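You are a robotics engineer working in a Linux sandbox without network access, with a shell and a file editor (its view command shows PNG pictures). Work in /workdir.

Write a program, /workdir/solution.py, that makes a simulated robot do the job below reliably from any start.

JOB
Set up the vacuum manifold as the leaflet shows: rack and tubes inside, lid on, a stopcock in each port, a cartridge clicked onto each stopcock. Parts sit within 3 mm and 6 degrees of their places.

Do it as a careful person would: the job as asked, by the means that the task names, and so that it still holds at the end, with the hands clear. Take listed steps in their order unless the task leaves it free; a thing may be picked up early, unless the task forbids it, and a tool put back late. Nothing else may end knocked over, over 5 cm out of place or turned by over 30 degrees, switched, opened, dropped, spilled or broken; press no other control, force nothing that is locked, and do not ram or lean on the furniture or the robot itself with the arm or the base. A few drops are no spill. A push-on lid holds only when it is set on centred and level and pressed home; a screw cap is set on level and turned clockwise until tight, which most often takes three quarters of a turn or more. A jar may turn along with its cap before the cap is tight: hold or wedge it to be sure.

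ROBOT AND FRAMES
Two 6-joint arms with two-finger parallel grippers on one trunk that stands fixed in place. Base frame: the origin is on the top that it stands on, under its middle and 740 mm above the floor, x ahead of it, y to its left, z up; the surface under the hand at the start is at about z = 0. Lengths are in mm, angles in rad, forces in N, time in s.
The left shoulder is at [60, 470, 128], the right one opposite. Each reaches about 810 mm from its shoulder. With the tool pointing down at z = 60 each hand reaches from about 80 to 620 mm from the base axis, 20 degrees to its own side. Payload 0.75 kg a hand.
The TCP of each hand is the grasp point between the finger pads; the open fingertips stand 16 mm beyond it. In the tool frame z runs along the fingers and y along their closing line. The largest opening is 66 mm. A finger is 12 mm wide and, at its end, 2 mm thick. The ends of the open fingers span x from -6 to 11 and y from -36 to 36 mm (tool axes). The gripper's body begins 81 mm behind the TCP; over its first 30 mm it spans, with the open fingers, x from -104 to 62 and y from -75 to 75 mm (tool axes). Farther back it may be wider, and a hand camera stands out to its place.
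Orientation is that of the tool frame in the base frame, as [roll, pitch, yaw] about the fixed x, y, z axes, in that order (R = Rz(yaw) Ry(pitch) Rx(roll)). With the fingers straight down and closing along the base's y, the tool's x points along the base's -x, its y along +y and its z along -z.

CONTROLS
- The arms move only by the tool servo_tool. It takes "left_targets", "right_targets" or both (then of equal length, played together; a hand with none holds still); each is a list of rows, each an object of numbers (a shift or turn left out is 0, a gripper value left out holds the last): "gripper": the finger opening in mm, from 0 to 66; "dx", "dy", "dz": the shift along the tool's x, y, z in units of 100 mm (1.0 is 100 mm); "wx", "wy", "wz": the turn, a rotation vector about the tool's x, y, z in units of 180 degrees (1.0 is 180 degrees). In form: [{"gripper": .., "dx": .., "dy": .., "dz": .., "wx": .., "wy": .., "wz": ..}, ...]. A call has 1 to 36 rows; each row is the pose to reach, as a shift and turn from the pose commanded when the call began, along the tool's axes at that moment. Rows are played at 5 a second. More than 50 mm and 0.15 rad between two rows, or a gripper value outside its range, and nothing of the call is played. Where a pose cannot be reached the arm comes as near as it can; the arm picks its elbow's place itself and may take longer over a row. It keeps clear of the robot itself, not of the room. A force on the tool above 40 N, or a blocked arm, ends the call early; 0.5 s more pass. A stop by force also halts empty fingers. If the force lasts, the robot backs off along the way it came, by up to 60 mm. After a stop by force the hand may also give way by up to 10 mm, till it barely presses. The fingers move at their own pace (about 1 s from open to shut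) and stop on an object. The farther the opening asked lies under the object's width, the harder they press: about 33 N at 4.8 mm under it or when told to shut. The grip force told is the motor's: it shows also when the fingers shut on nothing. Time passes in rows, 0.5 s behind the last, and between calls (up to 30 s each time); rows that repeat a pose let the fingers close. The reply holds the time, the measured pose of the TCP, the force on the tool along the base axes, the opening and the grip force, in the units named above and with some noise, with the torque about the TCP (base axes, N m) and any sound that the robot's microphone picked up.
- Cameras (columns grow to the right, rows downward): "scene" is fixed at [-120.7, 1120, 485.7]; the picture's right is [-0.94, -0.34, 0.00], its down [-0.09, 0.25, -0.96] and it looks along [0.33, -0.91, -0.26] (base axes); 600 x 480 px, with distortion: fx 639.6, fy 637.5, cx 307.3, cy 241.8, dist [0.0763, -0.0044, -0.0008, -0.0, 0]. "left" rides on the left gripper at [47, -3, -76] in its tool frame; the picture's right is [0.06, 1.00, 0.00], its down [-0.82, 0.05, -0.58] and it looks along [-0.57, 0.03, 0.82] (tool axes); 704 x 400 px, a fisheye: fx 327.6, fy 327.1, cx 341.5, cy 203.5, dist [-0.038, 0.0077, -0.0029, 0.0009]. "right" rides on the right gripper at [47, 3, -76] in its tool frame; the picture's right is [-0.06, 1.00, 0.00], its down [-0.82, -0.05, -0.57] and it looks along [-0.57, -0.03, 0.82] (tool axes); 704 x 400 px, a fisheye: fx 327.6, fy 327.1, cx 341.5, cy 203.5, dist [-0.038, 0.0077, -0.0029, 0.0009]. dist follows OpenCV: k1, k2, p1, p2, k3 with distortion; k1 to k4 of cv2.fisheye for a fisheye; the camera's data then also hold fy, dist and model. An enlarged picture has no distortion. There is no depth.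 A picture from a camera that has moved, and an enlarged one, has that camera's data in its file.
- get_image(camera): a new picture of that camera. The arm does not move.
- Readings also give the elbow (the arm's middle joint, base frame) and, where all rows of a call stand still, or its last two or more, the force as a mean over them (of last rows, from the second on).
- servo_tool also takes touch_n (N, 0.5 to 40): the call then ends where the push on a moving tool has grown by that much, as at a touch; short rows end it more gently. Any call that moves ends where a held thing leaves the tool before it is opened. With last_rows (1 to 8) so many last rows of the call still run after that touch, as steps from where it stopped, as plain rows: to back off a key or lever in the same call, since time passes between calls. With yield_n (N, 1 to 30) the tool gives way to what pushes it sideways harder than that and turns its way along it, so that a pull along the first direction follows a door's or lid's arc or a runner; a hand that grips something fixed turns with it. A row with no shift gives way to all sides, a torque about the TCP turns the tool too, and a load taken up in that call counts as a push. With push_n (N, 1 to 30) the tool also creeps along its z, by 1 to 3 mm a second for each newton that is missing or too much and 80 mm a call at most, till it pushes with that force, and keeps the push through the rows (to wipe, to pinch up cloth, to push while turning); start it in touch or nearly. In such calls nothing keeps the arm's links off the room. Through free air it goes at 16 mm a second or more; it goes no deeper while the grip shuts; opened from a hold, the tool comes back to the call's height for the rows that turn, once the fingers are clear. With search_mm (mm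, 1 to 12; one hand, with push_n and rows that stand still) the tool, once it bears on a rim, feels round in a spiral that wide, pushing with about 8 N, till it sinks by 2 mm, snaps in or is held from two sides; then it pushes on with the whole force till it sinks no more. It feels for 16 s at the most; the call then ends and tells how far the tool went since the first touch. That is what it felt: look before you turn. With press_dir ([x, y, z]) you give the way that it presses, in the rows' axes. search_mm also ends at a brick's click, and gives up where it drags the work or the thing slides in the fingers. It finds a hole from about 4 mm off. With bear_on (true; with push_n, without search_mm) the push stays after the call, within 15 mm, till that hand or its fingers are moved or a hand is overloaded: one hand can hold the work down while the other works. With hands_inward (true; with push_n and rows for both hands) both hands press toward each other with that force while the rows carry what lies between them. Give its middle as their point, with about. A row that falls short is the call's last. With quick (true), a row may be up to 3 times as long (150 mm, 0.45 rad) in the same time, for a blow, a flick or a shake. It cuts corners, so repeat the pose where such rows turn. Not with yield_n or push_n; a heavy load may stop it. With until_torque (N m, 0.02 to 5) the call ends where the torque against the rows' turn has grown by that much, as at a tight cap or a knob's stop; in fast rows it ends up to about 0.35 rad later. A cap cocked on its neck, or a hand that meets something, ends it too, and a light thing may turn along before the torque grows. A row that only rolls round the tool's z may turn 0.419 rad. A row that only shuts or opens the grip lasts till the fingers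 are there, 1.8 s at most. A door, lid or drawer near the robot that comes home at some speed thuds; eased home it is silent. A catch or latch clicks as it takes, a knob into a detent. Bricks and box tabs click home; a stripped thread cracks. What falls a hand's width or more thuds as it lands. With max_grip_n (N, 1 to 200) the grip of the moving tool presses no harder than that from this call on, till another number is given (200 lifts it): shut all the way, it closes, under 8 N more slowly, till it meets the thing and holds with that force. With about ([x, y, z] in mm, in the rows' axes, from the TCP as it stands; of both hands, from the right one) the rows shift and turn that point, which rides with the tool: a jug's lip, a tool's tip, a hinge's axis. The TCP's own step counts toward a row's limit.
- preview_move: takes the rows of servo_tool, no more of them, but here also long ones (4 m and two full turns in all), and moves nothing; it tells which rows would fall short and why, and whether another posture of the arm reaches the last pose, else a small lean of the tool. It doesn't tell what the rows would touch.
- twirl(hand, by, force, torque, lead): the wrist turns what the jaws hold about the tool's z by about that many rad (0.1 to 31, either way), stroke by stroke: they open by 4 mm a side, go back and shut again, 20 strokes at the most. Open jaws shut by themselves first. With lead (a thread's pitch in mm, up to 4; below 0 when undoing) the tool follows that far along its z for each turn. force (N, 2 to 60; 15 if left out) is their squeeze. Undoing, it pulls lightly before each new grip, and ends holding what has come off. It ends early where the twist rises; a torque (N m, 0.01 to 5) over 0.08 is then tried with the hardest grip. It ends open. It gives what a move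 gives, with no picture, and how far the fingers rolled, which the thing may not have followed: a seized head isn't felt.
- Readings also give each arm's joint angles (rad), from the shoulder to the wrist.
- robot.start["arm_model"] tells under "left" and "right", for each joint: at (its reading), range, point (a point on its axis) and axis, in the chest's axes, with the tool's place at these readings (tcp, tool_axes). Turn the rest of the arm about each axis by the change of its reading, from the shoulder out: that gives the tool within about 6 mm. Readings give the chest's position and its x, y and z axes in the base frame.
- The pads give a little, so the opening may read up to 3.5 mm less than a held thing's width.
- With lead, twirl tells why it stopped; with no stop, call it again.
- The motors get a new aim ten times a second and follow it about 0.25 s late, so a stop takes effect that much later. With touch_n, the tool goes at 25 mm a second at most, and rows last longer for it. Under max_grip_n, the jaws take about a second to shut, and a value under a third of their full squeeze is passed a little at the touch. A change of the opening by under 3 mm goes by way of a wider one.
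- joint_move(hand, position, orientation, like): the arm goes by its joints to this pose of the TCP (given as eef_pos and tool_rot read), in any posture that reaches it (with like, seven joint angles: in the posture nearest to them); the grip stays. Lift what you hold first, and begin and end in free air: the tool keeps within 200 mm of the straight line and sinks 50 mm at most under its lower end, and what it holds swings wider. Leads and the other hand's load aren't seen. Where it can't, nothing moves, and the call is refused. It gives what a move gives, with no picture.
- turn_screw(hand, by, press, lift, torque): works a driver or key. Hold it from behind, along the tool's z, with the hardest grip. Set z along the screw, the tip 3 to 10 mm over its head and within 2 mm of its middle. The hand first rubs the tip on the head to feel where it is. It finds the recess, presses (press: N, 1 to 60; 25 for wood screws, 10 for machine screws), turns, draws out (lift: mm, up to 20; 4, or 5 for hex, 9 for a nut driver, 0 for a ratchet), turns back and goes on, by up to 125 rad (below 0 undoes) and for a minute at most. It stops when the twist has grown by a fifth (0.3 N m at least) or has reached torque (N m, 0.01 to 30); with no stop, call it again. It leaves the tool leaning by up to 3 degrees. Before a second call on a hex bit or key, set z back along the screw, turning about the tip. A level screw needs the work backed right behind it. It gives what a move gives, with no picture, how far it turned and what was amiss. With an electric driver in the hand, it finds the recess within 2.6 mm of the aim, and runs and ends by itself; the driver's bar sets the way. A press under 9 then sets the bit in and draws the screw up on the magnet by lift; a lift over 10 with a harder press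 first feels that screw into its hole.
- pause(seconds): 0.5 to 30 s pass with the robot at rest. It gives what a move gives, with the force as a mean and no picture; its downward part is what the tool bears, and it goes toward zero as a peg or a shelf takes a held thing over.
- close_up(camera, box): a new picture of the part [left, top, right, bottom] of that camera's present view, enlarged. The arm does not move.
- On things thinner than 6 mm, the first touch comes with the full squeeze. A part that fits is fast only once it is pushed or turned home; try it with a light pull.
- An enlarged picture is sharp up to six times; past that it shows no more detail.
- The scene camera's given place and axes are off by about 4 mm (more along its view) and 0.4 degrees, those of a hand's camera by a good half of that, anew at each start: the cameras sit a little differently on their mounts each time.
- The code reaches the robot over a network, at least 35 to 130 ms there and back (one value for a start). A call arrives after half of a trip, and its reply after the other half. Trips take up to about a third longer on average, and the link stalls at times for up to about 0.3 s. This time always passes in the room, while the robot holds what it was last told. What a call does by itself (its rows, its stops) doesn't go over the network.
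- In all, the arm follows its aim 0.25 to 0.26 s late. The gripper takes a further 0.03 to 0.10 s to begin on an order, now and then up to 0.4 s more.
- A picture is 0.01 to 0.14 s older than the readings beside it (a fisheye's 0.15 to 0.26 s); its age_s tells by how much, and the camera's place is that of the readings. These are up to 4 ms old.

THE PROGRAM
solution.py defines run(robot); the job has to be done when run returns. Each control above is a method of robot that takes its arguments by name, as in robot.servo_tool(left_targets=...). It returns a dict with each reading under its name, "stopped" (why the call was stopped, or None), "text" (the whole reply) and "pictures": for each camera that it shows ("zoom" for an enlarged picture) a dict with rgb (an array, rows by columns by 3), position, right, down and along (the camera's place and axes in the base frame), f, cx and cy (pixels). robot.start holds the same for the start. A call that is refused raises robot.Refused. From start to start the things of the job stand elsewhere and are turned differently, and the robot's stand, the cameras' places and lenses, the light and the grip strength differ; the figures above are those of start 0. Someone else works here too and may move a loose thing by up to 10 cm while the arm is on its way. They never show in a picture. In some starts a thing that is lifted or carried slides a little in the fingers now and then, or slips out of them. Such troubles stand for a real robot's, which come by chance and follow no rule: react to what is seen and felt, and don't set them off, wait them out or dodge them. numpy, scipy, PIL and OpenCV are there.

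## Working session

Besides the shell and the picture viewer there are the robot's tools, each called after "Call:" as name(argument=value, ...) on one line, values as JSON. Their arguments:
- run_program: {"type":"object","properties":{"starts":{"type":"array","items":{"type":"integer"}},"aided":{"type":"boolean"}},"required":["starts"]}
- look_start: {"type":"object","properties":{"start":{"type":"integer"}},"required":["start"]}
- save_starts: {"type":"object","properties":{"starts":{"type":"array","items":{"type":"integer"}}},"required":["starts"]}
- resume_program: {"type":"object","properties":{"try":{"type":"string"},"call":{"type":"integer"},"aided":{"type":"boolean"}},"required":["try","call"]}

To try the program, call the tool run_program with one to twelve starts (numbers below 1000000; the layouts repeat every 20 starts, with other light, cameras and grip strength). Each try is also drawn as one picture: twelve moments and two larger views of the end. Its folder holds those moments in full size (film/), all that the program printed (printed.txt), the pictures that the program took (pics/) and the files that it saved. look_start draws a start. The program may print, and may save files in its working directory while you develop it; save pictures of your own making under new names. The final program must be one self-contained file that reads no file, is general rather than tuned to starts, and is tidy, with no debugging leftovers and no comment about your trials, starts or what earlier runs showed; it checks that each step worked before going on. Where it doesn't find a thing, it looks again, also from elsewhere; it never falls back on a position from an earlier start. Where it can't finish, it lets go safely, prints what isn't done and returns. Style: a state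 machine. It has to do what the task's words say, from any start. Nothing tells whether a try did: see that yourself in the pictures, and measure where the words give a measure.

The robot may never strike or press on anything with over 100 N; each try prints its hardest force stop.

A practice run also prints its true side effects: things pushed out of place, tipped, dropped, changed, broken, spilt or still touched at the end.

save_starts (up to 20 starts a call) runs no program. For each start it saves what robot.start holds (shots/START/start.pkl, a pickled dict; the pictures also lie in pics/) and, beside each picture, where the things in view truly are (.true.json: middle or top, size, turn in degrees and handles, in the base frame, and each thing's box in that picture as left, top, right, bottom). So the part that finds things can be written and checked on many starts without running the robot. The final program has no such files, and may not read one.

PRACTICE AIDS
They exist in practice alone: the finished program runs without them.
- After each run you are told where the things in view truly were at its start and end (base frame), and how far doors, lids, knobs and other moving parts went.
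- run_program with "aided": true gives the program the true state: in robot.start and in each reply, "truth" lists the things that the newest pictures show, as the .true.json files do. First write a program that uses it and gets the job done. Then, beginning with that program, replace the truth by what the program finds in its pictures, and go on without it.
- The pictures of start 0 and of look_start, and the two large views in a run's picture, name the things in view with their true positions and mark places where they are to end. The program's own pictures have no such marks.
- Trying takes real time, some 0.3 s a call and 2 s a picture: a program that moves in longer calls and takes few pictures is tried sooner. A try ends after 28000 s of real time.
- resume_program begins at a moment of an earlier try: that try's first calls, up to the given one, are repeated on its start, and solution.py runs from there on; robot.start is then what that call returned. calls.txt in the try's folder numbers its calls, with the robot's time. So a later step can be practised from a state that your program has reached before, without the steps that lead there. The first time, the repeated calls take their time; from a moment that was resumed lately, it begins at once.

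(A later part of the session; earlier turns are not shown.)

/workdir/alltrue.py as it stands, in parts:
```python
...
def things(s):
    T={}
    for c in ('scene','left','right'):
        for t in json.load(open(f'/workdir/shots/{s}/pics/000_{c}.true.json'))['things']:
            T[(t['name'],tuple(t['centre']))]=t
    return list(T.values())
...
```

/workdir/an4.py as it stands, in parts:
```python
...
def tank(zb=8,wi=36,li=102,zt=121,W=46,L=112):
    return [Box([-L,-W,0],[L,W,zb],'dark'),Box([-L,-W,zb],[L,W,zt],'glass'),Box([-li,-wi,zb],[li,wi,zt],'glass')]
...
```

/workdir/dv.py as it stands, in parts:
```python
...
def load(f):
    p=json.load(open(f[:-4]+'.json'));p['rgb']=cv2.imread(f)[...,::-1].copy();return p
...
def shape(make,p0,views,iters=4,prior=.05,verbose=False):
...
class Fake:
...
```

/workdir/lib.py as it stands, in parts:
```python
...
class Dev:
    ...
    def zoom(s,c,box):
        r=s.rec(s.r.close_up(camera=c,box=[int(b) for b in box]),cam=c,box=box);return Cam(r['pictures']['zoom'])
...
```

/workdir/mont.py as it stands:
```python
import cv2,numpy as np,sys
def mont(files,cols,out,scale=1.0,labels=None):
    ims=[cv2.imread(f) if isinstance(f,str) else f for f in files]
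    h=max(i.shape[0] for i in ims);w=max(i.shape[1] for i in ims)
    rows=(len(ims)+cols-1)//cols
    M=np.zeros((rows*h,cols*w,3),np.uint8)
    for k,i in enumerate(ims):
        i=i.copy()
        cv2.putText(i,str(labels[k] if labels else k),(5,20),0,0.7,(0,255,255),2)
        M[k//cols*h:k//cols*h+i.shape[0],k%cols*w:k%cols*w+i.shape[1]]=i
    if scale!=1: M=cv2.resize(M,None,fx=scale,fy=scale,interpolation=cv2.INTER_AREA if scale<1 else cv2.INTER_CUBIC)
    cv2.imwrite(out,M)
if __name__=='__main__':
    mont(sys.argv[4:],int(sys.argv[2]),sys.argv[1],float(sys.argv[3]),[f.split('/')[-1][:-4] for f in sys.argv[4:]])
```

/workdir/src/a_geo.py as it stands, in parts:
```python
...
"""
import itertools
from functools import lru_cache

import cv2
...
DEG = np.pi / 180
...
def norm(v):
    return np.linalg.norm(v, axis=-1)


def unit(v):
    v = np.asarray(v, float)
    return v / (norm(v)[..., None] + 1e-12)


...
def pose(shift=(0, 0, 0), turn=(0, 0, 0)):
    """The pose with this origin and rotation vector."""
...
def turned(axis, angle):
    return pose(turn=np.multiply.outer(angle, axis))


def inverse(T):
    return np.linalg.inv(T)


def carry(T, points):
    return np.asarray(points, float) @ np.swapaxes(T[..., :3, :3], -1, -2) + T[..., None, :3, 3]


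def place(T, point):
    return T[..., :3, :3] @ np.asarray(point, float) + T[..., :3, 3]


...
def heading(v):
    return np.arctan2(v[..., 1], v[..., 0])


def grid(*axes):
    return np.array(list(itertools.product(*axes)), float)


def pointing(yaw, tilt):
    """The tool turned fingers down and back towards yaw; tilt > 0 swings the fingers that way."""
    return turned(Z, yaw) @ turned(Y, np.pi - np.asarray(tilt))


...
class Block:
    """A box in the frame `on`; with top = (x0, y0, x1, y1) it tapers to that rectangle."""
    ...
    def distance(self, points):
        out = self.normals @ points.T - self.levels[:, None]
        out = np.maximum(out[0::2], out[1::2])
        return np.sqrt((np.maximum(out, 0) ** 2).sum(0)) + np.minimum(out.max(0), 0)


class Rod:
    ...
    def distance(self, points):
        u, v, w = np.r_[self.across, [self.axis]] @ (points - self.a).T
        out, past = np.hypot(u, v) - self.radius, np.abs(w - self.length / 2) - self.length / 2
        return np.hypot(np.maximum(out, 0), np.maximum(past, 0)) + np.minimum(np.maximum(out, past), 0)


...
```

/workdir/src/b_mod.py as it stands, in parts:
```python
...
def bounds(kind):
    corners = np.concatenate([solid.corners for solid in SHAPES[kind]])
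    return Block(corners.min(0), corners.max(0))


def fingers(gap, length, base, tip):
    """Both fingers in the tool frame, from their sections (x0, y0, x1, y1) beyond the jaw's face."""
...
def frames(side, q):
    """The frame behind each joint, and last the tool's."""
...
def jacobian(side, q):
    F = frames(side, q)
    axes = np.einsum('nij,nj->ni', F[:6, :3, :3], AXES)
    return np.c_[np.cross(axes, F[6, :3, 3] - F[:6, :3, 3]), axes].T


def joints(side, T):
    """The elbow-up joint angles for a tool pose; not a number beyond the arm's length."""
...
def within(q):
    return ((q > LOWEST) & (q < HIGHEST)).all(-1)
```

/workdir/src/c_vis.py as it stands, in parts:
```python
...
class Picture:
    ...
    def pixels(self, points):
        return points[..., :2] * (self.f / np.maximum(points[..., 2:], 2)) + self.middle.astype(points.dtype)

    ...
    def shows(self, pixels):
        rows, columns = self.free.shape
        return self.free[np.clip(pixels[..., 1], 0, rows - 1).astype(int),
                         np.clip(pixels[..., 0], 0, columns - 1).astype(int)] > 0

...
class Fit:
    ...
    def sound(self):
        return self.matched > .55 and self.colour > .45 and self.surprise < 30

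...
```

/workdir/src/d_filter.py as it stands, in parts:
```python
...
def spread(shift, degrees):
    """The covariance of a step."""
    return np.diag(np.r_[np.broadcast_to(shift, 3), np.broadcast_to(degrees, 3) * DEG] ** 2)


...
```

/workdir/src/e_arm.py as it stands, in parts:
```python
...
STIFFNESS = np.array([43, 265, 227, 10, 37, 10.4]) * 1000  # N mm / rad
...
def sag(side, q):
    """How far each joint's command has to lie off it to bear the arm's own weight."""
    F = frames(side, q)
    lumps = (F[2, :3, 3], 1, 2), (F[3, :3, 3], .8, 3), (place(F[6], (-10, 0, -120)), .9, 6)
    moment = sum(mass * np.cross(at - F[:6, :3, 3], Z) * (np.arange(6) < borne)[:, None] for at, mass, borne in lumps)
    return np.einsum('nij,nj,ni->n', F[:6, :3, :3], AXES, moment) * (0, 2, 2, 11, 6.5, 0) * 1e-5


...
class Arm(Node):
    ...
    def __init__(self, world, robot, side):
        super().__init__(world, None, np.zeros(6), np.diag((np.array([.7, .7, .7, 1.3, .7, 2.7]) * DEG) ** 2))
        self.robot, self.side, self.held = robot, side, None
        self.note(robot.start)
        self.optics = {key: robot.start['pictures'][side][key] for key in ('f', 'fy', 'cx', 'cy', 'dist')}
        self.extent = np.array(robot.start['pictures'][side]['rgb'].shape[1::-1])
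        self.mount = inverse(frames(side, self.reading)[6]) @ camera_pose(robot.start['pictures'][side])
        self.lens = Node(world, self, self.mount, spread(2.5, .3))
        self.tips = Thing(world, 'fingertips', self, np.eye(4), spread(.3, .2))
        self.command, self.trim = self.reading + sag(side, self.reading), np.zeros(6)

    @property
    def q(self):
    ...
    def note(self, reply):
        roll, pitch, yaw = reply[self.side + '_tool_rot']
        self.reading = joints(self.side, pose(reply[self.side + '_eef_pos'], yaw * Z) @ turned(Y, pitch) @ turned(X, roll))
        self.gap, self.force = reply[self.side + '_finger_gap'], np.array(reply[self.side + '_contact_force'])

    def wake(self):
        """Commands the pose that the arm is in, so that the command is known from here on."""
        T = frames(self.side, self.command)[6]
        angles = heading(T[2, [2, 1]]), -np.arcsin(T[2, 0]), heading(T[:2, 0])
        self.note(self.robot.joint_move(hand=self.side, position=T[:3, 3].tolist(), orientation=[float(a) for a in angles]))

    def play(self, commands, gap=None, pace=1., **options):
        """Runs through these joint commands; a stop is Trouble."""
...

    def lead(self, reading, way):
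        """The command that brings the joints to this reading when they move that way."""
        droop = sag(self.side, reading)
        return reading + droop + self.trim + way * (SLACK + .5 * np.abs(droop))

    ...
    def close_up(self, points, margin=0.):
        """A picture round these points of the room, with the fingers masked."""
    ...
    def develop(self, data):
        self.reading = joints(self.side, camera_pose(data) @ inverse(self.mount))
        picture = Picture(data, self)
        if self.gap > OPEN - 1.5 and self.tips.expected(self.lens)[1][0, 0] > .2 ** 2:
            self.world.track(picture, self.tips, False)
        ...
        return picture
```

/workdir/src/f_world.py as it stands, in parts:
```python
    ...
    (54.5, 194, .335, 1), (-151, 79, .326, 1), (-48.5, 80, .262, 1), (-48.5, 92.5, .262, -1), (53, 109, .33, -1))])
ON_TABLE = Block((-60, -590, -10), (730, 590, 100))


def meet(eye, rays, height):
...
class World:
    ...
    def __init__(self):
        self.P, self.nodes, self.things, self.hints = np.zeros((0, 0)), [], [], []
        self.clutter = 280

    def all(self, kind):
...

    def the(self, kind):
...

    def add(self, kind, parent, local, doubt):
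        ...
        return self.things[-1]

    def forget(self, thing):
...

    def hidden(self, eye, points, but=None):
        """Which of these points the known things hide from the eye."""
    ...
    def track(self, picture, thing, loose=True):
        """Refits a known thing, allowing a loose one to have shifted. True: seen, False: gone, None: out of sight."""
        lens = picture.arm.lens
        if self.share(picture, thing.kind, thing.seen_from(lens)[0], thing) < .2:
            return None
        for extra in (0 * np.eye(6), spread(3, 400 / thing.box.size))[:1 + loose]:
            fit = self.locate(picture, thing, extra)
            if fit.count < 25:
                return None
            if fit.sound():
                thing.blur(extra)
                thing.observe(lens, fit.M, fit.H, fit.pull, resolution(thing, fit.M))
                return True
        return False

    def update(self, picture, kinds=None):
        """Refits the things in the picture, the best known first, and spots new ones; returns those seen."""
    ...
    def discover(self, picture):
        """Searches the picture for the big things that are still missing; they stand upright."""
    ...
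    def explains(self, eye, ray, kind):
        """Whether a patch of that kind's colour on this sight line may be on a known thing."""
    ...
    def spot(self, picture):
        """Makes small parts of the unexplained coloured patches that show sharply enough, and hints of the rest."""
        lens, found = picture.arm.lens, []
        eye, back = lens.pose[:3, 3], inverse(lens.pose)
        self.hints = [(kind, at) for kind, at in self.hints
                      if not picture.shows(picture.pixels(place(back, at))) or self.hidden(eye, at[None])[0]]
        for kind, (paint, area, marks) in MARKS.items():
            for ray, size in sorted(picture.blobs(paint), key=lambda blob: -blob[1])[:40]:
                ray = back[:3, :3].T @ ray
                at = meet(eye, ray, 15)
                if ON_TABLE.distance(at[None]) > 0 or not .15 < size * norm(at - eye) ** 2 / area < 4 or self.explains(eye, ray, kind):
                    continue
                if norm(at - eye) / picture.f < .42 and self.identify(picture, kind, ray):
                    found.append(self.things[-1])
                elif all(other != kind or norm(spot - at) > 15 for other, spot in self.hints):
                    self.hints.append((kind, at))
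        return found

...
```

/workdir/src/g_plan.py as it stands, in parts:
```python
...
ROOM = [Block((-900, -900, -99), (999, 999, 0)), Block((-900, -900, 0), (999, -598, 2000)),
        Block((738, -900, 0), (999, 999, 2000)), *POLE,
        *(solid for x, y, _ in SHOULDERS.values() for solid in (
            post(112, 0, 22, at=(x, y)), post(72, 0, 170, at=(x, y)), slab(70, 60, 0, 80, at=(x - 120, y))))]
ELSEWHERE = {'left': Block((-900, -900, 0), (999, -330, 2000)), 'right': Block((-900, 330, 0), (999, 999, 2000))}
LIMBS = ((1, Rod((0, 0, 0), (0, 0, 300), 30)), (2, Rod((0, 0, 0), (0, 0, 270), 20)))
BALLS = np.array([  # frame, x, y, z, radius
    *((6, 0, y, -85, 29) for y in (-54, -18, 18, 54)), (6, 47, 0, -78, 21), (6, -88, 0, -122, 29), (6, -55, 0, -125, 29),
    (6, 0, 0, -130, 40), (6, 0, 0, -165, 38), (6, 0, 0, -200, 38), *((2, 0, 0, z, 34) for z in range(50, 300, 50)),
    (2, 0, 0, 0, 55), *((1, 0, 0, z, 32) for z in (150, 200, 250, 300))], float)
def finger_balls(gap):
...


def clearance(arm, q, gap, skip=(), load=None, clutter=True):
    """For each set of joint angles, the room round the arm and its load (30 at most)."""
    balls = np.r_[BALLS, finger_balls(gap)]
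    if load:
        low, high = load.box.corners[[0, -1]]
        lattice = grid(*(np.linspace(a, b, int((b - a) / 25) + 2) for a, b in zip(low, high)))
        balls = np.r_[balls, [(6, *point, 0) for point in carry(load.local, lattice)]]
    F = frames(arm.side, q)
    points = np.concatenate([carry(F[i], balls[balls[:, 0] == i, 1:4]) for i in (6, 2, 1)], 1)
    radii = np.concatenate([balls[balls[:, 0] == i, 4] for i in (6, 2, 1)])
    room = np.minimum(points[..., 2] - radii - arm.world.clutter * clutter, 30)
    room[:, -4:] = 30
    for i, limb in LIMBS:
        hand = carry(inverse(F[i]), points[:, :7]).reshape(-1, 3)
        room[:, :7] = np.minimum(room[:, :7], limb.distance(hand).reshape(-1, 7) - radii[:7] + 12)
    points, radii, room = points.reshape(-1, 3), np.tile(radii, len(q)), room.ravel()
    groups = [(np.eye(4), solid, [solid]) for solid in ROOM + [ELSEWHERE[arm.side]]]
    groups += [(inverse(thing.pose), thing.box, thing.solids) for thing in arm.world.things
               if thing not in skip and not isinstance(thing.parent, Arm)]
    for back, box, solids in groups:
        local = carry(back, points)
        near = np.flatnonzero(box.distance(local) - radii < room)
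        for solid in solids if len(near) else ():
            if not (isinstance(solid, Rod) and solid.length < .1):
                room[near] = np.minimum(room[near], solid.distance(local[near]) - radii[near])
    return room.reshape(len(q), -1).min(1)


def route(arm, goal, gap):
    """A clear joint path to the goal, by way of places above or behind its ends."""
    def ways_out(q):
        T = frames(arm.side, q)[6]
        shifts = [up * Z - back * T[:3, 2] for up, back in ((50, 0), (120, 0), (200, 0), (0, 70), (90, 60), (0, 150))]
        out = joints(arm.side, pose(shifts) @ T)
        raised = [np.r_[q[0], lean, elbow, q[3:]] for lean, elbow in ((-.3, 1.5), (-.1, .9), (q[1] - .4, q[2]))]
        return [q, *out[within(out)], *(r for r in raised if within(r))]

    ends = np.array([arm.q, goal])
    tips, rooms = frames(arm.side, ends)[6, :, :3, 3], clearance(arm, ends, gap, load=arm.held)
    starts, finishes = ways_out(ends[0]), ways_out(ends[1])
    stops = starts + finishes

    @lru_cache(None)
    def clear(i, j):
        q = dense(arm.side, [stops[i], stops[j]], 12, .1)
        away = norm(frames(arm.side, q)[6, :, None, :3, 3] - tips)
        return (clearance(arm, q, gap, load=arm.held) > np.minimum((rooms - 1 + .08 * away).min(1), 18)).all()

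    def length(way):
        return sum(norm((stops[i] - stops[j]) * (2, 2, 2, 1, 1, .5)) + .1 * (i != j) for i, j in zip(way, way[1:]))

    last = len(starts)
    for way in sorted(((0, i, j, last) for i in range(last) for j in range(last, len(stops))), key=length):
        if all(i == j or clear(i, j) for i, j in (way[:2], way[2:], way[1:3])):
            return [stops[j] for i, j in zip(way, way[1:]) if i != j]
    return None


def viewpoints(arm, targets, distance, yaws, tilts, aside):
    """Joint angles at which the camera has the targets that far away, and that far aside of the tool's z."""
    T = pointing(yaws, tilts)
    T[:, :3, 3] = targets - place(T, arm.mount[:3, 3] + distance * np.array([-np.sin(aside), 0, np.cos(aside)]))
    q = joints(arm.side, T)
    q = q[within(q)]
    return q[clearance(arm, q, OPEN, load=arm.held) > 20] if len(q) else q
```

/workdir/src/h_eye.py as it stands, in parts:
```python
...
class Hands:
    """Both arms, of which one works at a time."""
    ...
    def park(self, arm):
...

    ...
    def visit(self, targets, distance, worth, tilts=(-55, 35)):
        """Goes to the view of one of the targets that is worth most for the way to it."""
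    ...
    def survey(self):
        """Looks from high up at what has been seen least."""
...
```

```bash
cd /workdir; python3 - <<'E'
def sub(f,*pairs):
    s=open(f).read()
    for a,b in zip(pairs[::2],pairs[1::2]):
        assert s.count(a)==1,(f,a,s.count(a))
        s=s.replace(a,b)
    open(f,'w').write(s)
open('sub.py','w').write('''def sub(f,*pairs):
    f=f if '/' in f or f.endswith('.py') else __import__('glob').glob(f'/workdir/src/{f}_*.py')[0]
    s=open(f).read()
    for a,b in zip(pairs[::2],pairs[1::2]):
        assert s.count(a)==1,(f,a,s.count(a))
        s=s.replace(a,b)
    open(f,'w').write(s)
''')
sub('src/f_world.py',
'''        self.hints = [(kind, at) for kind, at in self.hints
                      if not picture.shows(picture.pixels(place(back, at))) or self.hidden(eye, at[None])[0]]
''','''        self.hints = [hint for hint in self.hints
                      if not picture.shows(picture.pixels(place(back, hint.at))) or self.hidden(eye, hint.at[None])[0]]
''',
'''                elif all(other != kind or norm(spot - at) > 15 for other, spot in self.hints):
                    self.hints.append((kind, at))
''','''                elif all(hint.kind != kind or norm(hint.at - at) > 15 for hint in self.hints):
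                    self.hints.append(Hint(kind, at, eye))
        self.hints = [hint for hint in self.hints if not self.explains(hint.eye, unit(hint.at - hint.eye), hint.kind)]
''',
"ON_TABLE = Block((-60, -590, -10), (730, 590, 100))\n","ON_TABLE = Block((-60, -590, -10), (730, 590, 100))\nHint = namedtuple('Hint', 'kind at eye')\n",
"thing) < .2:","thing) < min(.25, 12 / thing.box.size):")
sub('src/a_geo.py',"import itertools\n","import itertools\nfrom collections import Counter, namedtuple\n")
sub('src/c_vis.py',"return self.matched > .55 and self.colour > .45 and self.surprise < 30","return self.matched > .55 and self.colour > .45 and self.least > .2 and self.surprise < 30")
sub('src/e_arm.py',"self.reading + sag(side, self.reading), np.zeros(6)\n","self.reading + sag(side, self.reading), np.zeros(6)\n        self.push = np.zeros(3)  # the force that the hand is to exert\n",
"        droop = sag(self.side, reading)\n","        droop = sag(self.side, reading) + self.push @ jacobian(self.side, reading)[:3] / STIFFNESS\n",
"    def lead(self","""    def grip(self, gap):
        self.play([self.command] * 2, gap)

    def lead(self""",
"np.array(reply[self.side + '_contact_force'])\n","np.array(reply[self.side + '_contact_force'])\n        self.text = reply['text']\n")
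s=open('src/g_plan.py').read()
a=s.index('def clearance');b=s.index('def route')
s=s[:a]+'''def clearance(arm, q, gap, skip=(), load=None):
    """For each set of joint angles: the room round the arm and its load (30 at most), and their lowest height."""
    balls = np.r_[BALLS, finger_balls(gap)]
    if load:
        low, high = load.box.corners[[0, -1]]
        lattice = grid(*(np.linspace(a, b, int((b - a) / 25) + 2) for a, b in zip(low, high)))
        balls = np.r_[balls, [(6, *point, 0) for point in carry(load.local, lattice)]]
    F = frames(arm.side, q)
    points = np.concatenate([carry(F[i], balls[balls[:, 0] == i, 1:4]) for i in (6, 2, 1)], 1)
    radii = np.concatenate([balls[balls[:, 0] == i, 4] for i in (6, 2, 1)])
    lowest = (points[..., 2] - radii)[:, :-4].min(1)
    room = np.full(points.shape[:2], 30.)
    for i, limb in LIMBS:
        hand = carry(inverse(F[i]), points[:, :7]).reshape(-1, 3)
        room[:, :7] = np.minimum(room[:, :7], limb.distance(hand).reshape(-1, 7) - radii[:7] + 12)
    points, radii, room = points.reshape(-1, 3), np.tile(radii, len(q)), room.ravel()
    groups = [(np.eye(4), solid, [solid]) for solid in ROOM + [ELSEWHERE[arm.side]]]
    groups += [(thing.pose, thing.box, thing.solids) for thing in arm.world.things
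               if thing not in skip and not isinstance(thing.parent, Arm)]
    reach = np.ascontiguousarray(np.r_[points.T - radii, -points.T - radii])
    for T, box, solids in groups:
        corners = carry(T, box.corners)
        near = np.flatnonzero((reach < np.r_[corners.max(0), -corners.min(0)][:, None] + 30).all(0))
        local = carry(inverse(T), points[near])
        for solid in solids if len(near) else ():
            if not (isinstance(solid, Rod) and solid.length < .1):
                room[near] = np.minimum(room[near], solid.distance(local) - radii[near])
    return np.c_[room.reshape(len(q), -1).min(1), lowest]


'''+s[b:]
open('src/g_plan.py','w').write(s)
sub('src/g_plan.py','''        return (clearance(arm, q, gap, load=arm.held) > np.minimum((rooms - 1 + .08 * away).min(1), 18)).all()
''','''        wanted = np.minimum((rooms - 1 + away[..., None] * (.08, .35)).min(1), (18, arm.world.clutter))
        return (clearance(arm, q, gap, load=arm.held) > wanted).all()
''',
"return q[clearance(arm, q, OPEN, load=arm.held) > 20] if len(q) else q","return q[(clearance(arm, q, OPEN, load=arm.held) > (20, arm.world.clutter)).all(1)] if len(q) else q")
sub('src/f_world.py',"self.clutter = 280","self.clutter = 300  # things not yet found may be as high as this")
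E
cat > src/i_grasp.py <<'E'


# ---------------------------------------------------------------- grasps and seats

Seat = namedtuple('Seat', 'owner at depth final')
Move = namedtuple('Move', 'cost arm part grip width opening seat goal')
SEATS = {  # in the leaflet's order: the owner, the places on it, how deep the part goes in
    'rack': ('tank', [(0, 0, 14.5)], 106.5),
    'tube': ('rack', [(x, 0, 4) for x in SLOTS], 51),
    'lid': ('tank', [(0, 0, 112.5)], 8.5),
    'stopcock': ('lid', [(x, 0, 21.6) for x in SLOTS], 8),
    'cartridge': ('stopcock', [(0, 0, 29.8)], 6)}
STATIONS = {  # where a part can stand to be gripped anew
    'tube': ('tube tray', [(x, y, 4) for x in BARS for y in (-62, 0, 62)], 31),
    'stopcock': ('parts tray', [(BARS[0], y, 7.5) for y in range(-95, 96, 38)], 10.5),
    'cartridge': ('parts tray', [(BARS[1], y, 4) for y in range(-95, 96, 38)], 28)}
ALL_ROUND = range(0, 360, 10)
GRIPS = {  # width, headings, cost; the gripped point's height and how far the fingertips reach past it; tilts
    'rack': [(13.6, (0, 180), 0, [(84, 9)], (0, 15, 28, 40)), (15.6, (90, 270), 1, [(84, 9)], (0, 15, 28, 40))],
    'lid': [(30, (0, 180), 0, [(30, 9), (32, 6)], (0, 15, 28, 40)), (16, (90, 270), 2, [(37, 4)], (0, 15))],
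    'tube': [(16, ALL_ROUND, 0, [(80, 9), (82, 4)], (0, 15, 30, 45, 60))],
    'stopcock': [(12, ALL_ROUND, 0, [(28, 11), (31, 5.5), (30.5, 3)], (0, 15, 30, 45, 58))],
    'cartridge': [(15.5, ALL_ROUND, 0, [(48, 9), (50, 4), (36, 9)], (35, 45, 55, 65))]}
BACK, HOVER = 70, 25  # how far from the grasp, and how far over the seat's mouth, the hand first looks


def grips(kind, W, width, headings, spots, tilts):
    """Tool poses in the part's frame, by sort and heading, with their costs; W is the part's pose."""
    sorts = np.array([(height, reach, tilt * DEG) for height, reach in spots for tilt in {*tilts, *(-t for t in tilts)}])
    height, reach, tilt = sorts.T[..., None]
    level = heading(W[2]) if W[2, 2] < .9 else 0  # on a lying part the fingers close level
    G = (pose(height[..., None] * Z) @ pointing(level + np.array(headings) * DEG, tilt)
         @ pose((reach[..., None] - 16) * Z - 3 * X))
    corners = carry(inverse(G), np.concatenate([solid.corners for solid in SHAPES[kind]])).reshape(-1, 3)
    swept = fingers(width + .6, 64, (-27, 0, 23, 36), (-3, 0, 10, 12))
    touch = np.min([finger.distance(corners - 1.5 * Z) for finger in swept], 0).reshape(*G.shape[:2], -1).min(2) < 0
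    return G, np.where(touch, np.inf, 4 / reach + tilt ** 2)


def strain(arm, T, rise, gap, part, cost):
    """Adds to the cost how awkward each tool pose is; the arm has to reach it, above it and behind it."""
    q = joints(arm.side, T)
    ok = np.isfinite(cost) & within(q) & within(joints(arm.side, pose(rise * Z) @ T)) & within(joints(arm.side, T @ pose(-45 * Z)))
    out = np.full(cost.shape, np.inf)
    if ok.any():
        room = clearance(arm, q[ok], gap, (part,))[:, 0]
        margin = np.minimum(q[ok] - LOWEST, HIGHEST - q[ok])
        out[ok] = (cost[ok] + np.where(room > .6, 6 / np.clip(room, .6, 8), np.inf)
                   + 4 * np.maximum(.35 - margin, 0).sum(1))
    return out


def passable(arm, T, shift, gap, part):
    """Whether the tool can go straight from T by that shift."""
    q = joints(arm.side, pose(np.linspace(0, shift, 9)) @ T)
    return within(q).all() and np.abs(np.diff(q, axis=0)).max() < .4 and clearance(arm, q, gap, (part,))[:, 0].min() > .3


def placings(arm, part, G, width, seat, cost):
    """The tool poses at the seat for these grips, with their costs; a view from above aligns best."""
    T = seat.owner.pose @ pose(seat.at) @ G
    sight = unit(place(T, 16 * Z) - place(T, arm.mount[:3, 3]))
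    return T, strain(arm, T, seat.depth + HOVER, width + 6, part, cost + 2 * norm(sight[..., :2]) ** 2)


def insertable(arm, T, width, part, seat):
    return passable(arm, T, (seat.depth + HOVER) * Z, width, part) and passable(arm, T, -45 * T[:3, 2], width + 6, part)


def spins(part, seat):
    """Whether the part may sit there at any heading that its grips allow."""
    return not (seat.final and part.kind == 'stopcock')


def lift_of(part):
    return max(part.seat.depth + 12 if part.seat else 0, 45)


def plan(arm, part, W, seats, spare):
    """The best move of the part from pose W to the first of these seats that this arm can take it to.

    The fingers open spare mm wider than the part.
    """
    options = []
    for width, headings, extra, spots, tilts in GRIPS[part.kind]:
        G, cost = grips(part.kind, W, width, headings, spots, tilts)
        slant = np.abs((W @ G)[..., 2, 1]) * (W[2, 2] < .9)
        pick = strain(arm, W @ G, lift_of(part), width + spare, part, np.where(slant < .4, cost + extra + 8 * slant, np.inf))
        options.append((width, G, pick))
    for seat in seats:
        moves = []
        for width, G, pick in options:
            free, usable = spins(part, seat), np.isfinite(pick)
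            T, put = placings(arm, part, G, width, seat, np.where(usable | (free & usable.any(1)[:, None]), 0, np.inf))
            for _ in range(25):
                total = pick + (put.min(1, keepdims=True) if free else put)
                i, j = np.unravel_index(total.argmin(), total.shape)
                k, start = put[i].argmin() if free else j, W @ G[i, j]
                if not np.isfinite(total[i, j]):
                    break
                if not (passable(arm, start, -BACK * start[:3, 2], width + spare, part)
                        and passable(arm, start, lift_of(part) * Z, width, part)):
                    pick[i, j] = np.inf
                elif not insertable(arm, T[i, k], width, part, seat):
                    put[i, k] = np.inf
                else:
                    goal = pose(seat.at) @ G[i, k] @ inverse(G[i, j])
                    moves.append(Move(total[i, j], arm, part, G[i, j], width, width + spare, seat, goal))
                    break
        if moves:
            return min(moves, key=lambda move: move.cost)
    return None
E
cat > t7.py <<'E'
from t5 import *
NMS={'vacuum tank':'tank','collection rack':'rack','manifold lid':'lid','collection tube':'tube','stopcock':'stopcock','extraction cartridge':'cartridge'}
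def truth_world(s):
    h=Hands(Fake(s));w=h.world
    for t in things(s):
        k=NMS[t['name']];R=turned(Z,t['yaw']*DEG)@turned(Y,t['tilt']*DEG)
        w.add(k,None,pose(t['centre'])@R@pose(-bounds(k).corners.mean(0)*(k=='tank',k=='tank',1)),spread(1,.5))
    L=w.the('lid').pose;w.add('parts tray',None,pose((L[0,3]+105,L[1,3],0)),spread(1,1))
    for a in h.arms: a.reading=joints(a.side,pose((300,SHOULDERS[a.side][1],330))@pointing(0,0))
    return h
def desc(m):
    if not m: return 'NONE'
    return f"{m.arm.side[0]}{m.cost:.1f}t{np.arccos(-m.grip[2,2])/DEG*np.sign(-m.grip[2,0]):.0f}"
if __name__=='__main__':
  for s in map(int,sys.argv[1:]):
    h=truth_world(s);w=h.world;t=time.time();o=f'{s}: '
    for kind,(own,ats,depth) in SEATS.items():
        seats=[Seat(x,at,depth,True) for x in w.all(own) if x.seat or own=='tank' for at in ats];o+=kind[:4]+' '
        for p in w.all(kind):
            ms=[plan(a,p,p.pose,sorted(seats,key=lambda s:-norm(place(s.owner.pose,s.at)-SHOULDERS[a.side])),10) for a in h.arms];ms=[m for m in ms if m]
            m=min(ms,key=lambda m:m.cost) if ms else None;o+=desc(m)+('L' if p.pose[2,2]<.9 else '')+' '
            seat=m.seat if m else seats[0];seats.remove(seat);p.parent,p.local,p.seat=seat.owner,pose(seat.at),seat
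    print(o,round(time.time()-t,1))
E
python3 t7.py $(seq 0 19)
```

```text
0: rack l2.2t-28 tube l2.2t-15 l2.2t-15 l2.6t0 l2.3t-15 l2.1t-15 l2.1t-15 lid r2.1t-15 stop l2.2t-30 r2.2t-30 l2.6t-30 r2.2t-30 r2.7t-30 r2.4t-15 cart r4.6t-45L  3.8
1: rack r2.1t-15 tube l2.2t-30 l2.2t-30 l2.9t-30 l2.1t-15 l2.1t-15 l2.1t-15 lid r2.1t-15 stop l3.9t-45 r2.2t-30 r2.7t-15 l2.5t-30 r2.3t-30 r2.7t0 cart NONEL  3.4
2: rack l3.9t15 tube l2.3t-30 l2.2t-15 l2.9t-30 l2.4t-30 l2.2t-15 l2.3t-15 lid r2.1t-15 stop r2.5t-15 r2.5t-15 NONEL r2.5t-30 r2.2t-15 r2.2t-15 cart NONEL  3.2
3: rack l2.1t-15 tube l2.2t-30 l2.2t-15 l2.8t-15 l2.1t-15 l2.1t-15 l2.1t-15 lid r2.1t-15 stop r2.2t-30 NONEL r2.3t-15 r4.4t-45 r2.5t-30 cart r5.0t-45L NONEL  2.2
4: rack l2.2t-28 tube l2.2t-15 l2.1t-15 l2.8t-15 l2.1t-15 l2.1t-15 l2.1t-15 lid r2.1t-15 stop r2.2t-30 NONEL r2.5t-15 r3.0t-45 r2.2t-30 r2.4t-15 cart NONEL  2.3
5: rack l2.2t-28 tube l2.2t-15 l2.2t-15 l2.7t0 l2.1t-15 l2.1t-15 l2.1t-15 lid r2.2t-28 stop l2.7t-15 r2.5t-30 r2.3t-15 r2.5t-15 r2.4t-15 r2.4t-15 cart r2.4t-35  2.2
6: rack l2.8t-40 tube l5.4t45 l2.3t-30 l2.5t-30 NONE NONE NONE lid r2.2t-28 stop r2.5t-30 r3.2t-30 r4.6t-30 r2.5t-30 r2.2t-15 r2.5t-15 cart r4.6t-45L  2.0
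7: rack l2.4t0 tube l2.7t-15 l2.4t0 l2.6t0 l2.7t0 l2.1t-15 l2.1t-15 lid r2.1t-15 stop l2.2t-30 r2.0t-15 r2.5t-15 NONEL r2.4t-15 r2.2t-15 cart l6.3t-45L  2.9
8: rack l2.2t-28 tube l7.2t45 l3.3t-30 l2.9t-30 l2.1t-15 l2.1t-15 l3.2t0 lid r2.2t-28 stop NONEL r3.1t-30 r2.3t-30 l3.0t-30 r2.5t-30 r3.1t-15 cart NONEL  2.7
9: rack l2.4t0 tube l2.9t15 l2.9t-15 l2.6t0 l2.7t0 l2.1t-15 l2.1t-15 lid r2.1t-15 stop r2.0t-15 r2.2t-15 l3.4t-45 NONEL r2.2t-15 r2.8t-15 cart r6.0t-65L  2.4
10: rack l2.1t-15 tube l2.2t-30 l2.2t-15 l2.8t-15 l2.1t-15 l2.1t-15 l2.1t-15 lid r2.1t-15 stop r2.6t-30 r2.5t-15 l3.1t-30 r2.2t-30 r2.3t-15 r5.6t-15 cart NONEL  1.9
11: rack l2.1t-15 tube l2.2t-30 l2.2t-15 l2.8t-15 l2.1t-15 l2.1t-15 l2.1t-15 lid r2.1t-15 stop r2.5t-30 r2.6t-30 r2.6t-30 r2.4t-15 r2.4t-30 r2.2t-15 cart r6.1t-65L  1.9
12: rack r3.1t-40 tube l2.2t-15 l2.1t-15 l2.8t-15 l2.1t-15 l2.1t-15 l2.1t-15 lid r2.1t-15 stop r2.0t-15 r2.3t-15 r2.4t-15 r2.4t-15 r2.7t-15 r2.8t-15 cart r6.9t65L  2.0
13: rack l2.1t-15 tube l2.1t-15 l2.1t-15 l2.8t0 l2.1t-15 l2.1t-15 l2.1t-15 lid r2.2t-28 stop r3.0t-45 r2.5t-30 r2.4t-15 r2.4t-15 r2.4t-15 r2.6t-30 cart NONEL  2.2
14: rack l2.1t-15 tube l2.1t-15 l2.1t-15 l2.6t0 l2.1t-15 l2.1t-15 l2.1t-15 lid r2.1t-15 stop r2.0t-15 r2.4t-15 r2.5t-30 r2.4t-15 r2.4t-15 NONEL cart NONEL  3.5
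15: rack l2.8t-40 tube l2.3t-30 l2.2t-30 l2.9t-30 l2.1t-15 l2.1t-15 l2.3t-15 lid r2.1t-15 stop r2.1t-15 r2.2t-30 r12.7t30 r2.5t-30 r2.5t-30 r2.3t-30 cart NONEL  6.2
16: rack l2.4t0 tube l2.9t15 l2.4t0 l2.6t0 l2.7t0 l2.1t-15 l2.1t-15 lid r2.1t-15 stop r2.1t-15 r2.3t-30 r2.4t-15 NONEL r2.2t-15 r2.2t-30 cart r5.8t-55L  3.5
17: rack l2.2t-28 tube l2.2t-15 l2.2t-15 l2.6t0 l2.1t-15 l2.1t-15 l2.1t-15 lid r2.1t-15 stop l2.2t-30 r3.3t-30 l2.9t-15 r2.2t-30 l10.3t-45L r2.4t-15 cart NONEL  3.5
18: rack l2.1t-15 tube l2.1t-15 l2.1t-15 l2.1t-15 l2.1t-15 l2.1t-15 l2.1t-15 lid r4.3t15 stop r2.2t-30 l2.2t-15 r2.2t-30 r2.5t-15 r2.4t-15 r2.3t-30 cart NONEL  3.9
19: rack l2.1t-15 tube l2.1t-15 l2.1t-15 l2.1t-15 l2.1t-15 l2.1t-15 l2.1t-15 lid r2.1t-15 stop r2.2t-15 r2.4t-15 r2.6t0 r2.2t-30 r2.4t-15 r2.8t-15 cart r4.6t-45L  3.7
```

```bash
cd /workdir; cat > /tmp/b.py <<'E'
import sys; sys.path.insert(0,'/workdir')
from t7 import *
for s in (1,2,4,10,13,14):
    h=truth_world(s);w=h.world;tank=w.the('tank');lid=w.the('lid');lid.parent,lid.local=tank,pose((0,0,112.5))
    for p,x in zip(w.all('stopcock'),SLOTS): p.parent,p.local=lid,pose((x,0,21.6))
    p=w.all('cartridge')[0];W=p.pose;a=h.arms[1];seat=Seat(w.all('stopcock')[1],(0,0,29.8),6,True)
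    tl=(35,45,55,65,75,90);spots=[(48,9),(50,4),(36,9)]
    G,cost=grips('cartridge',W,15.5,ALL_ROUND,spots,tl);order=list({*tl,*(-t for t in tl)});ix=np.argsort(order)
    slant=np.abs((W@G)[...,2,1]);pick=strain(a,W@G,45,25,p,np.where(slant<.4,cost,np.inf));put=placings(a,p,G,15.5,seat,cost)[1]
    f=lambda x:np.isfinite(x).sum(1).reshape(3,-1)[:,ix]
    if s==1: print(np.array(order)[ix]);print(f(cost))
    print(s,W[:3,3].round(),round(heading(W[:3,2])/DEG));print(np.c_[f(pick),-np.ones(3),f(put)].astype(int))
E
python3 /tmp/b.py
```

```text
[-90 -75 -65 -55 -45 -35  35  45  55  65  75  90]
[[36 36 36 36 28  8  0  8 28 36 36 36]
 [36 36 36 36 28  8  0 16 36 36 36 36]
 [36 36 36 36 36 36  0 36 36 36 36 36]]
1 [443. 146.   8.] -85
[[ 0  0  0  0  0  0  0  0  0  0  0  0 -1  9  9 12 14  9  3  0  3 10 13 13 11]
 [ 0  0  0  0  0  0  0  0  0  0  0  0 -1  9 11 12 13  9  3  0  6 14 13 13 12]
 [ 0  0  0  0  0  0  0  0  0  0  0  0 -1  7  9 10 14 13 10  0 13 15 13 11 11]]
2 [379.  42.   8.] -5
[[ 0  0  0  0  0  0  0  0  0  0  0  0 -1 11 15 19 20 16  5  0  5 17 20 20 14]
 [ 1  0  0  0  0  0  0  0  0  0  0  1 -1 11 16 19 20 16  5  0 10 21 20 19 15]
 [ 0  0  0  0  0  0  0  0  0  0  0  0 -1 10 15 17 20 21 22  0 22 20 20 17 14]]
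4 [ 371. -228.   11.] -23
[[ 0  0  0  0  0  0  0  0  0  0  0  0 -1  9 10 13 14 10  3  0  4 11 13 15 12]
 [ 3  1  0  0  0  0  0  0  0  0  0  3 -1  9 12 12 14  9  3  0  6 15 13 15 13]
 [ 0  0  0  0  0  0  0  0  0  0  0  0 -1  8 11 11 14 14 11  0 15 15 14 12 12]]
10 [ 406. -103.    7.] -90
[[ 0  0  0  0  0  0  0  0  0  0  0  0 -1  9  9 12 14  9  2  0  3 11 13 13 11]
 [ 0  0  0  0  0  0  0  0  0  0  0  0 -1  9 11 12 13  9  2  0  6 14 13 14 12]
 [ 0  0  0  0  0  0  0  0  0  0  0  0 -1  7  9 10 14 12 10  0 13 15 13 11 11]]
13 [ 500. -304.    8.] 2
[[ 0  0  0  0  0  0  0  0  0  0  0  0 -1  9  9 11 13  7  2  0  3 11 12 13 11]
 [ 3  2  0  0  0  0  0  0  0  0  3  5 -1  9 10 11 13  7  2  0  6 13 12 13 10]
 [ 0  0  0  0  0  0  0  0  0  0  0  0 -1  7  9  9 13 11  9  0 12 14 12 10 11]]
14 [ 106. -194.    8.] -122
[[ 0  0  0  0  0  0  0  0  0  0  0  0 -1 13 14 16 19 13  3  0  4 15 17 19 14]
 [ 5  3  1  0  0  0  0  0  0  1  3  3 -1 13 16 16 18 13  3  0  8 18 17 17 15]
 [ 0  0  0  0  0  0  0  0  0  0  0  0 -1 12 15 15 18 18 17  0 19 19 18 17 14]]
```

```bash
cd /workdir; python3 - <<'E'
from sub import sub
sub('g','''    back = np.array([1, 4, 9, 15, 23, 33, 45, 60])
    radius = np.minimum(1 + .165 * back, 11)
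    return np.array([(6, 2.5 + across * (6 + .36 * d - r), side * (gap / 2 + r), 16 - d, r)
                     for d, r in zip(back, radius) for across in (-1, 0, 1) for side in (-1, 1)])
''','''    back = np.array([1, 4, 8, 13, 20, 30, 42, 58])
    return np.array([(6, 3.45 - .1 * d + across * (5 + .3 * d - r), side * (gap / 2 + .07 * d + r), 16 - d, r)
                     for d, r in zip(back, .8 + .2 * back) for across in (-1, 0, 1) for side in (-1, 1)])
''')
sub('i',"[(80, 9), (82, 4)]","[(80, 9), (80, 3)]","[(28, 11), (31, 5.5), (30.5, 3)], (0, 15, 30, 45, 58)","[(28, 11), (31, 5.5), (30, 3), (30, 1.5)], (0, 15, 30, 45, 60, 75)",
"[(48, 9), (50, 4), (36, 9)], (35, 45, 55, 65)","[(48, 9), (48, 5.5), (48, 3), (36, 9)], (35, 45, 55, 65, 78)","4 / reach + tilt ** 2","8 / (reach + 1) + tilt ** 2",
"for tilt in {*tilts, *(-t for t in tilts)}])","for tilt in np.union1d(tilts, np.negative(tilts))])")
E
python3 t7.py $(seq 0 19) | sed 's/rack.*lid//'
```

```text
0:  r2.5t-15 stop l2.4t-30 r2.4t-30 l3.3t-30 r2.6t-30 r3.0t-30 r2.9t-15 cart r5.1t-45L  4.4
1:  r2.5t-15 stop l4.5t-45 r2.4t-30 r3.1t-15 l3.0t-30 r3.0t-30 r3.2t0 cart NONEL  4.0
2:  r2.5t-15 stop r3.0t-15 r3.0t-15 NONEL r3.0t-30 r2.9t-15 r2.9t-15 cart l9.4t-78L  3.6
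3:  r2.5t-15 stop r2.4t-30 NONEL r2.6t-15 r4.8t-45 r3.0t-30 cart r5.5t-45L NONEL  3.8
4:  r2.5t-15 stop r2.4t-30 NONEL r3.0t-15 r3.5t-45 r2.9t-15 r2.9t-15 cart r7.7t-78L  4.1
5:  r2.5t-28 stop l3.2t-15 r3.0t-30 r2.9t-15 r3.0t-15 r2.9t-15 r2.9t-15 cart r2.7t-35  4.4
6:  r2.5t-28 stop r3.0t-30 r3.7t-30 r5.3t-30 r3.0t-30 r2.9t-15 r3.1t-15 cart r5.2t-45L  3.7
7:  r2.5t-15 stop l2.4t-30 r2.3t-15 r3.0t-15 NONEL r2.9t-15 r2.9t-15 cart l9.5t-55L  3.6
8:  r2.5t-28 stop NONEL r3.6t-45 r3.0t-30 l3.3t-30 r2.9t-15 r3.7t-15 cart NONEL  3.6
9:  r2.5t-15 stop r2.3t-15 r2.9t-15 r4.2t0 NONEL r2.6t-30 r3.1t-15 cart r6.4t-65L  4.0
10:  r2.5t-15 stop r3.2t-30 r3.0t-15 l3.8t-30 r2.6t-30 r3.1t-15 r6.2t-15 cart NONEL  3.9
11:  r2.5t-15 stop r3.0t-30 r3.1t-30 r3.0t-30 r2.9t-15 r2.8t-30 r2.6t-30 cart r6.7t-65L  3.9
12:  r2.5t-15 stop r2.3t-15 r2.9t-15 r2.9t-15 r2.9t-15 r3.3t-15 r3.3t-15 cart r6.9t55L  4.2
13:  r2.5t-28 stop r3.5t-45 r3.0t-30 r2.9t-15 r2.9t-15 r3.1t-15 r3.2t-30 cart r7.6t78L  4.1
14:  r2.5t-15 stop r2.3t-15 r2.9t-15 r3.0t-30 r2.9t-15 r2.9t-15 NONEL cart r9.7t-78L  4.2
15:  r2.5t-15 stop r2.4t-15 r2.8t-15 r7.7t-15 r3.0t-30 r3.0t-30 r2.9t-15 cart NONEL  4.1
16:  r2.5t-15 stop r2.4t-15 l2.7t-30 r2.7t-30 NONEL r2.9t-15 r2.9t-15 cart r6.0t-55L  3.7
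17:  r2.5t-15 stop l2.4t-30 r3.9t-30 l3.4t-15 r2.6t-30 l8.9t-45L r2.9t-15 cart r7.9t-78L  3.6
18:  r4.7t15 stop r2.4t-30 l2.4t-30 r2.7t-30 r2.9t-15 r2.9t-15 r3.0t-30 cart NONEL  3.8
19:  r2.5t-15 stop l2.9t-30 r2.9t-15 r3.2t0 r2.4t-30 r2.9t-15 r3.3t-15 cart r5.2t-45L  3.0
```

```bash
cd /workdir; cat > /tmp/b.py <<'E'
import sys; sys.path.insert(0,'/workdir')
from t7 import *
for s in (1,3,8,10,15,18,2):
    h=truth_world(s);w=h.world;tank=w.the('tank');lid=w.the('lid');lid.parent,lid.local=tank,pose((0,0,112.5))
    for p in w.all('stopcock')+w.all('tube')+w.all('rack'): w.forget(p)
    p=w.all('cartridge')[-1];W=p.pose
    tl=(35,45,55,65,78,90)
    G,cost=grips('cartridge',W,15.5,ALL_ROUND,[(48,3)],tl)
    print(s,W[:3,3].round(),round(heading(W[:3,2])/DEG),'tank',tank.pose[:2,3],round(heading(tank.pose[:3,0])/DEG))
    for a in h.arms:
      o=''
      for i in range(len(G)):
        T=W@G[i];j=np.argmin(T[:,2,2]);q=joints(a.side,T[j])
        o+=f'{np.arccos(-G[i,j,2,2])/DEG:.0f}{"d" if T[j,2,0]<0 else "u"}:'+(f'{clearance(a,q[None],25,(p,))[0,0]:.1f} ' if within(q) else 'far ' if np.isnan(q[2]) else f'j{np.flatnonzero((q<LOWEST)|(q>HIGHEST))[0]+1} ')
      if o.count('far')<12: print('   ',a.side,o)
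E
python3 /tmp/b.py
```

```text
1 [443. 146.   8.] -85 tank [343.99  -4.48] -87
    left 90u:-20.9 78d:-20.2 65d:j2 55d:far 45d:far 35d:far 35u:far 45u:far 55u:far 65u:far 78u:-20.0 90d:-20.7 
    right 90u:far 78d:far 65d:far 55d:far 45d:-18.4 35d:-18.0 35u:-17.9 45u:-18.3 55u:j2 65u:far 78u:far 90d:far 
3 [421. -51.   7.] 71 tank [345.  -5.] -90
    left 90u:far 78d:-29.8 65d:-22.8 55d:-17.8 45d:-13.3 35d:-9.5 35u:-12.0 45u:-11.9 55u:-16.2 65u:-21.0 78u:-27.9 90d:far 
    right 90u:-31.1 78d:far 65d:far 55d:far 45d:far 35d:far 35u:far 45u:far 55u:far 65u:far 78u:far 90d:-33.1 
8 [ 577. -323.   11.] 180 tank [420.09 -25.49] -18
    right 90u:3.2 78d:-0.3 65d:-3.7 55d:-6.3 45d:-9.8 35d:-13.9 35u:-18.0 45u:-13.3 55u:-9.1 65u:-6.6 78u:-3.4 90d:0.1 
10 [ 406. -103.    7.] -90 tank [345.  -5.] -90
    right 90u:-10.9 78d:-0.4 65d:-1.6 55d:-2.0 45d:-2.2 35d:-4.7 35u:-16.0 45u:-4.5 55u:-2.6 65u:-2.3 78u:-4.6 90d:-5.9 
15 [441. -53.   8.] 19 tank [253.7  -63.98] -176
    right 90u:j2 78d:far 65d:far 55d:far 45d:far 35d:far 35u:far 45u:far 55u:far 65u:far 78u:far 90d:far 
18 [ 327. -360.   11.] 177 tank [191.46   2.74] -109
    right 90u:-7.2 78d:-7.0 65d:-7.8 55d:j3 45d:j3 35d:j3 35u:j3 45u:j3 55u:j3 65u:-7.7 78u:-7.0 90d:-6.5 
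2 [379.  42.   8.] -5 tank [191.05 -75.95] -174
    left 90u:6.2 78d:5.6 65d:far 55d:far 45d:far 35d:far 35u:far 45u:far 55u:far 65u:far 78u:5.7 90d:6.2 
```

```bash
cd /workdir; python3 - <<'E'
from sub import sub
sub('h','''    def sight(self, arm, q, points):
        """How well each point would show from these joint angles, from 0 to 1."""''','''    def sight(self, arm, q, points, near=560):
        """How well each point would show from these joint angles, from 0 to 1; it should be that near."""''',
"np.minimum(560 / norm(seen), 1) ** 2","np.minimum(near / norm(seen), 1) ** 2",
'''        for thing in sorted(self.world.things, key=lambda thing: -thing.box.size):
            if thing.kind in BIG:
                self.world.track(picture, thing)
        self.world.discover(picture)
''','''        self.world.update(picture, BIG)
        self.world.discover(picture)

    def examine(self, hint):
        """Goes near a hint and enlarges it, and the others that show well from there."""
        world = self.world
        points = np.array([hint.at] + [other.at for other in world.hints])
        arm = self.visit(points[:1], 280, lambda arm, q: (lambda s: s[0] * (3 + s.sum()))(self.sight(arm, q, points, 300)))
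        for other in [hint] + world.hints:
            if any(other is left for left in world.hints) and self.sight(arm, arm.q, other.at[None], 300)[0] > .45:
                self.examined.append(other.at)
                world.update(arm.close_up([other.at], 75))
''',"        self.cells = grid(","        self.examined = []\n        self.cells = grid(")
E
cat > solution.py <<'E'
import sys; sys.path.insert(0,'/workdir')
from dv import *
import dv,os
def run(robot):
    h=Hands(robot);w=h.world
    rec=Recorder(h)
    for a in h.arms: a.wake();h.park(a)
    n=0
    while n<16 and (not all(w.the(k) for k in BIG) or h.unseen.sum()>45): h.survey();n+=1
    o=f'surveys {n} missing {[k for k in BIG if not w.the(k)]} hints {len(w.hints)}'
    if all(w.the(k) for k in BIG):
        w.clutter=110
        for n in range(14):
            if not w.hints: break
            hint=min(w.hints,key=lambda x:sum(norm(x.at-e)<40 for e in h.examined)*1000+x.at[1]*0+min(norm(x.at-a.pose[:3,3]) for a in h.arms[1:]))
            try: h.examine(hint)
            except Trouble as e: o+=f' [{e}]';h.examined.append(hint.at)
    print(o,'visits',n,'found',len(w.all('stopcock')),len(w.all('cartridge')),'hints',len(w.hints),'pics',rec.n,'cpu',round(time.process_time()))
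    rec.save('end',h)
E
cat >> dv.py <<'E'
import copyreg,os
class Recorder:
    "dev only: saves the world before each picture is used, so that the vision can be replayed offline"
    def __init__(s,h,root=None):
        s.n=0;os.makedirs('st',exist_ok=True);s.root=root or h
        Recorder.me=s
    def save(s,name,obj):
        class P(pickle.Pickler):
            def persistent_id(self,o): return 'robot' if hasattr(o,'servo_tool') else None
        with open(f'st/{name}.pkl','wb') as f: P(f).dump(obj)
def restore(f,robot=None):
    class U(pickle.Unpickler):
        def persistent_load(self,i): return robot
    return U(open(f,'rb')).load()
_develop=Arm.develop
def _dev(self,data):
    r=getattr(Recorder,'me',None)
    if r: r.save(f'p{r.n:03d}',(r.root,self));r.n+=1
    return _develop(self,data)
Arm.develop=_dev
def shot(run,i):
    "the state just before picture i, and that picture"
    root,a=restore(f'/workdir/runs/{run}/st/p{i:03d}.pkl');p=load(sorted(glob.glob(f'/workdir/runs/{run}/pics/*zoom.png'))[i])
    return root,a,p,a.develop(p)
E
df -h /workdir | tail -1; du -sh runs
```

```text
/dev/vda        252G  1.9G   80G   3% /
344M	runs
```

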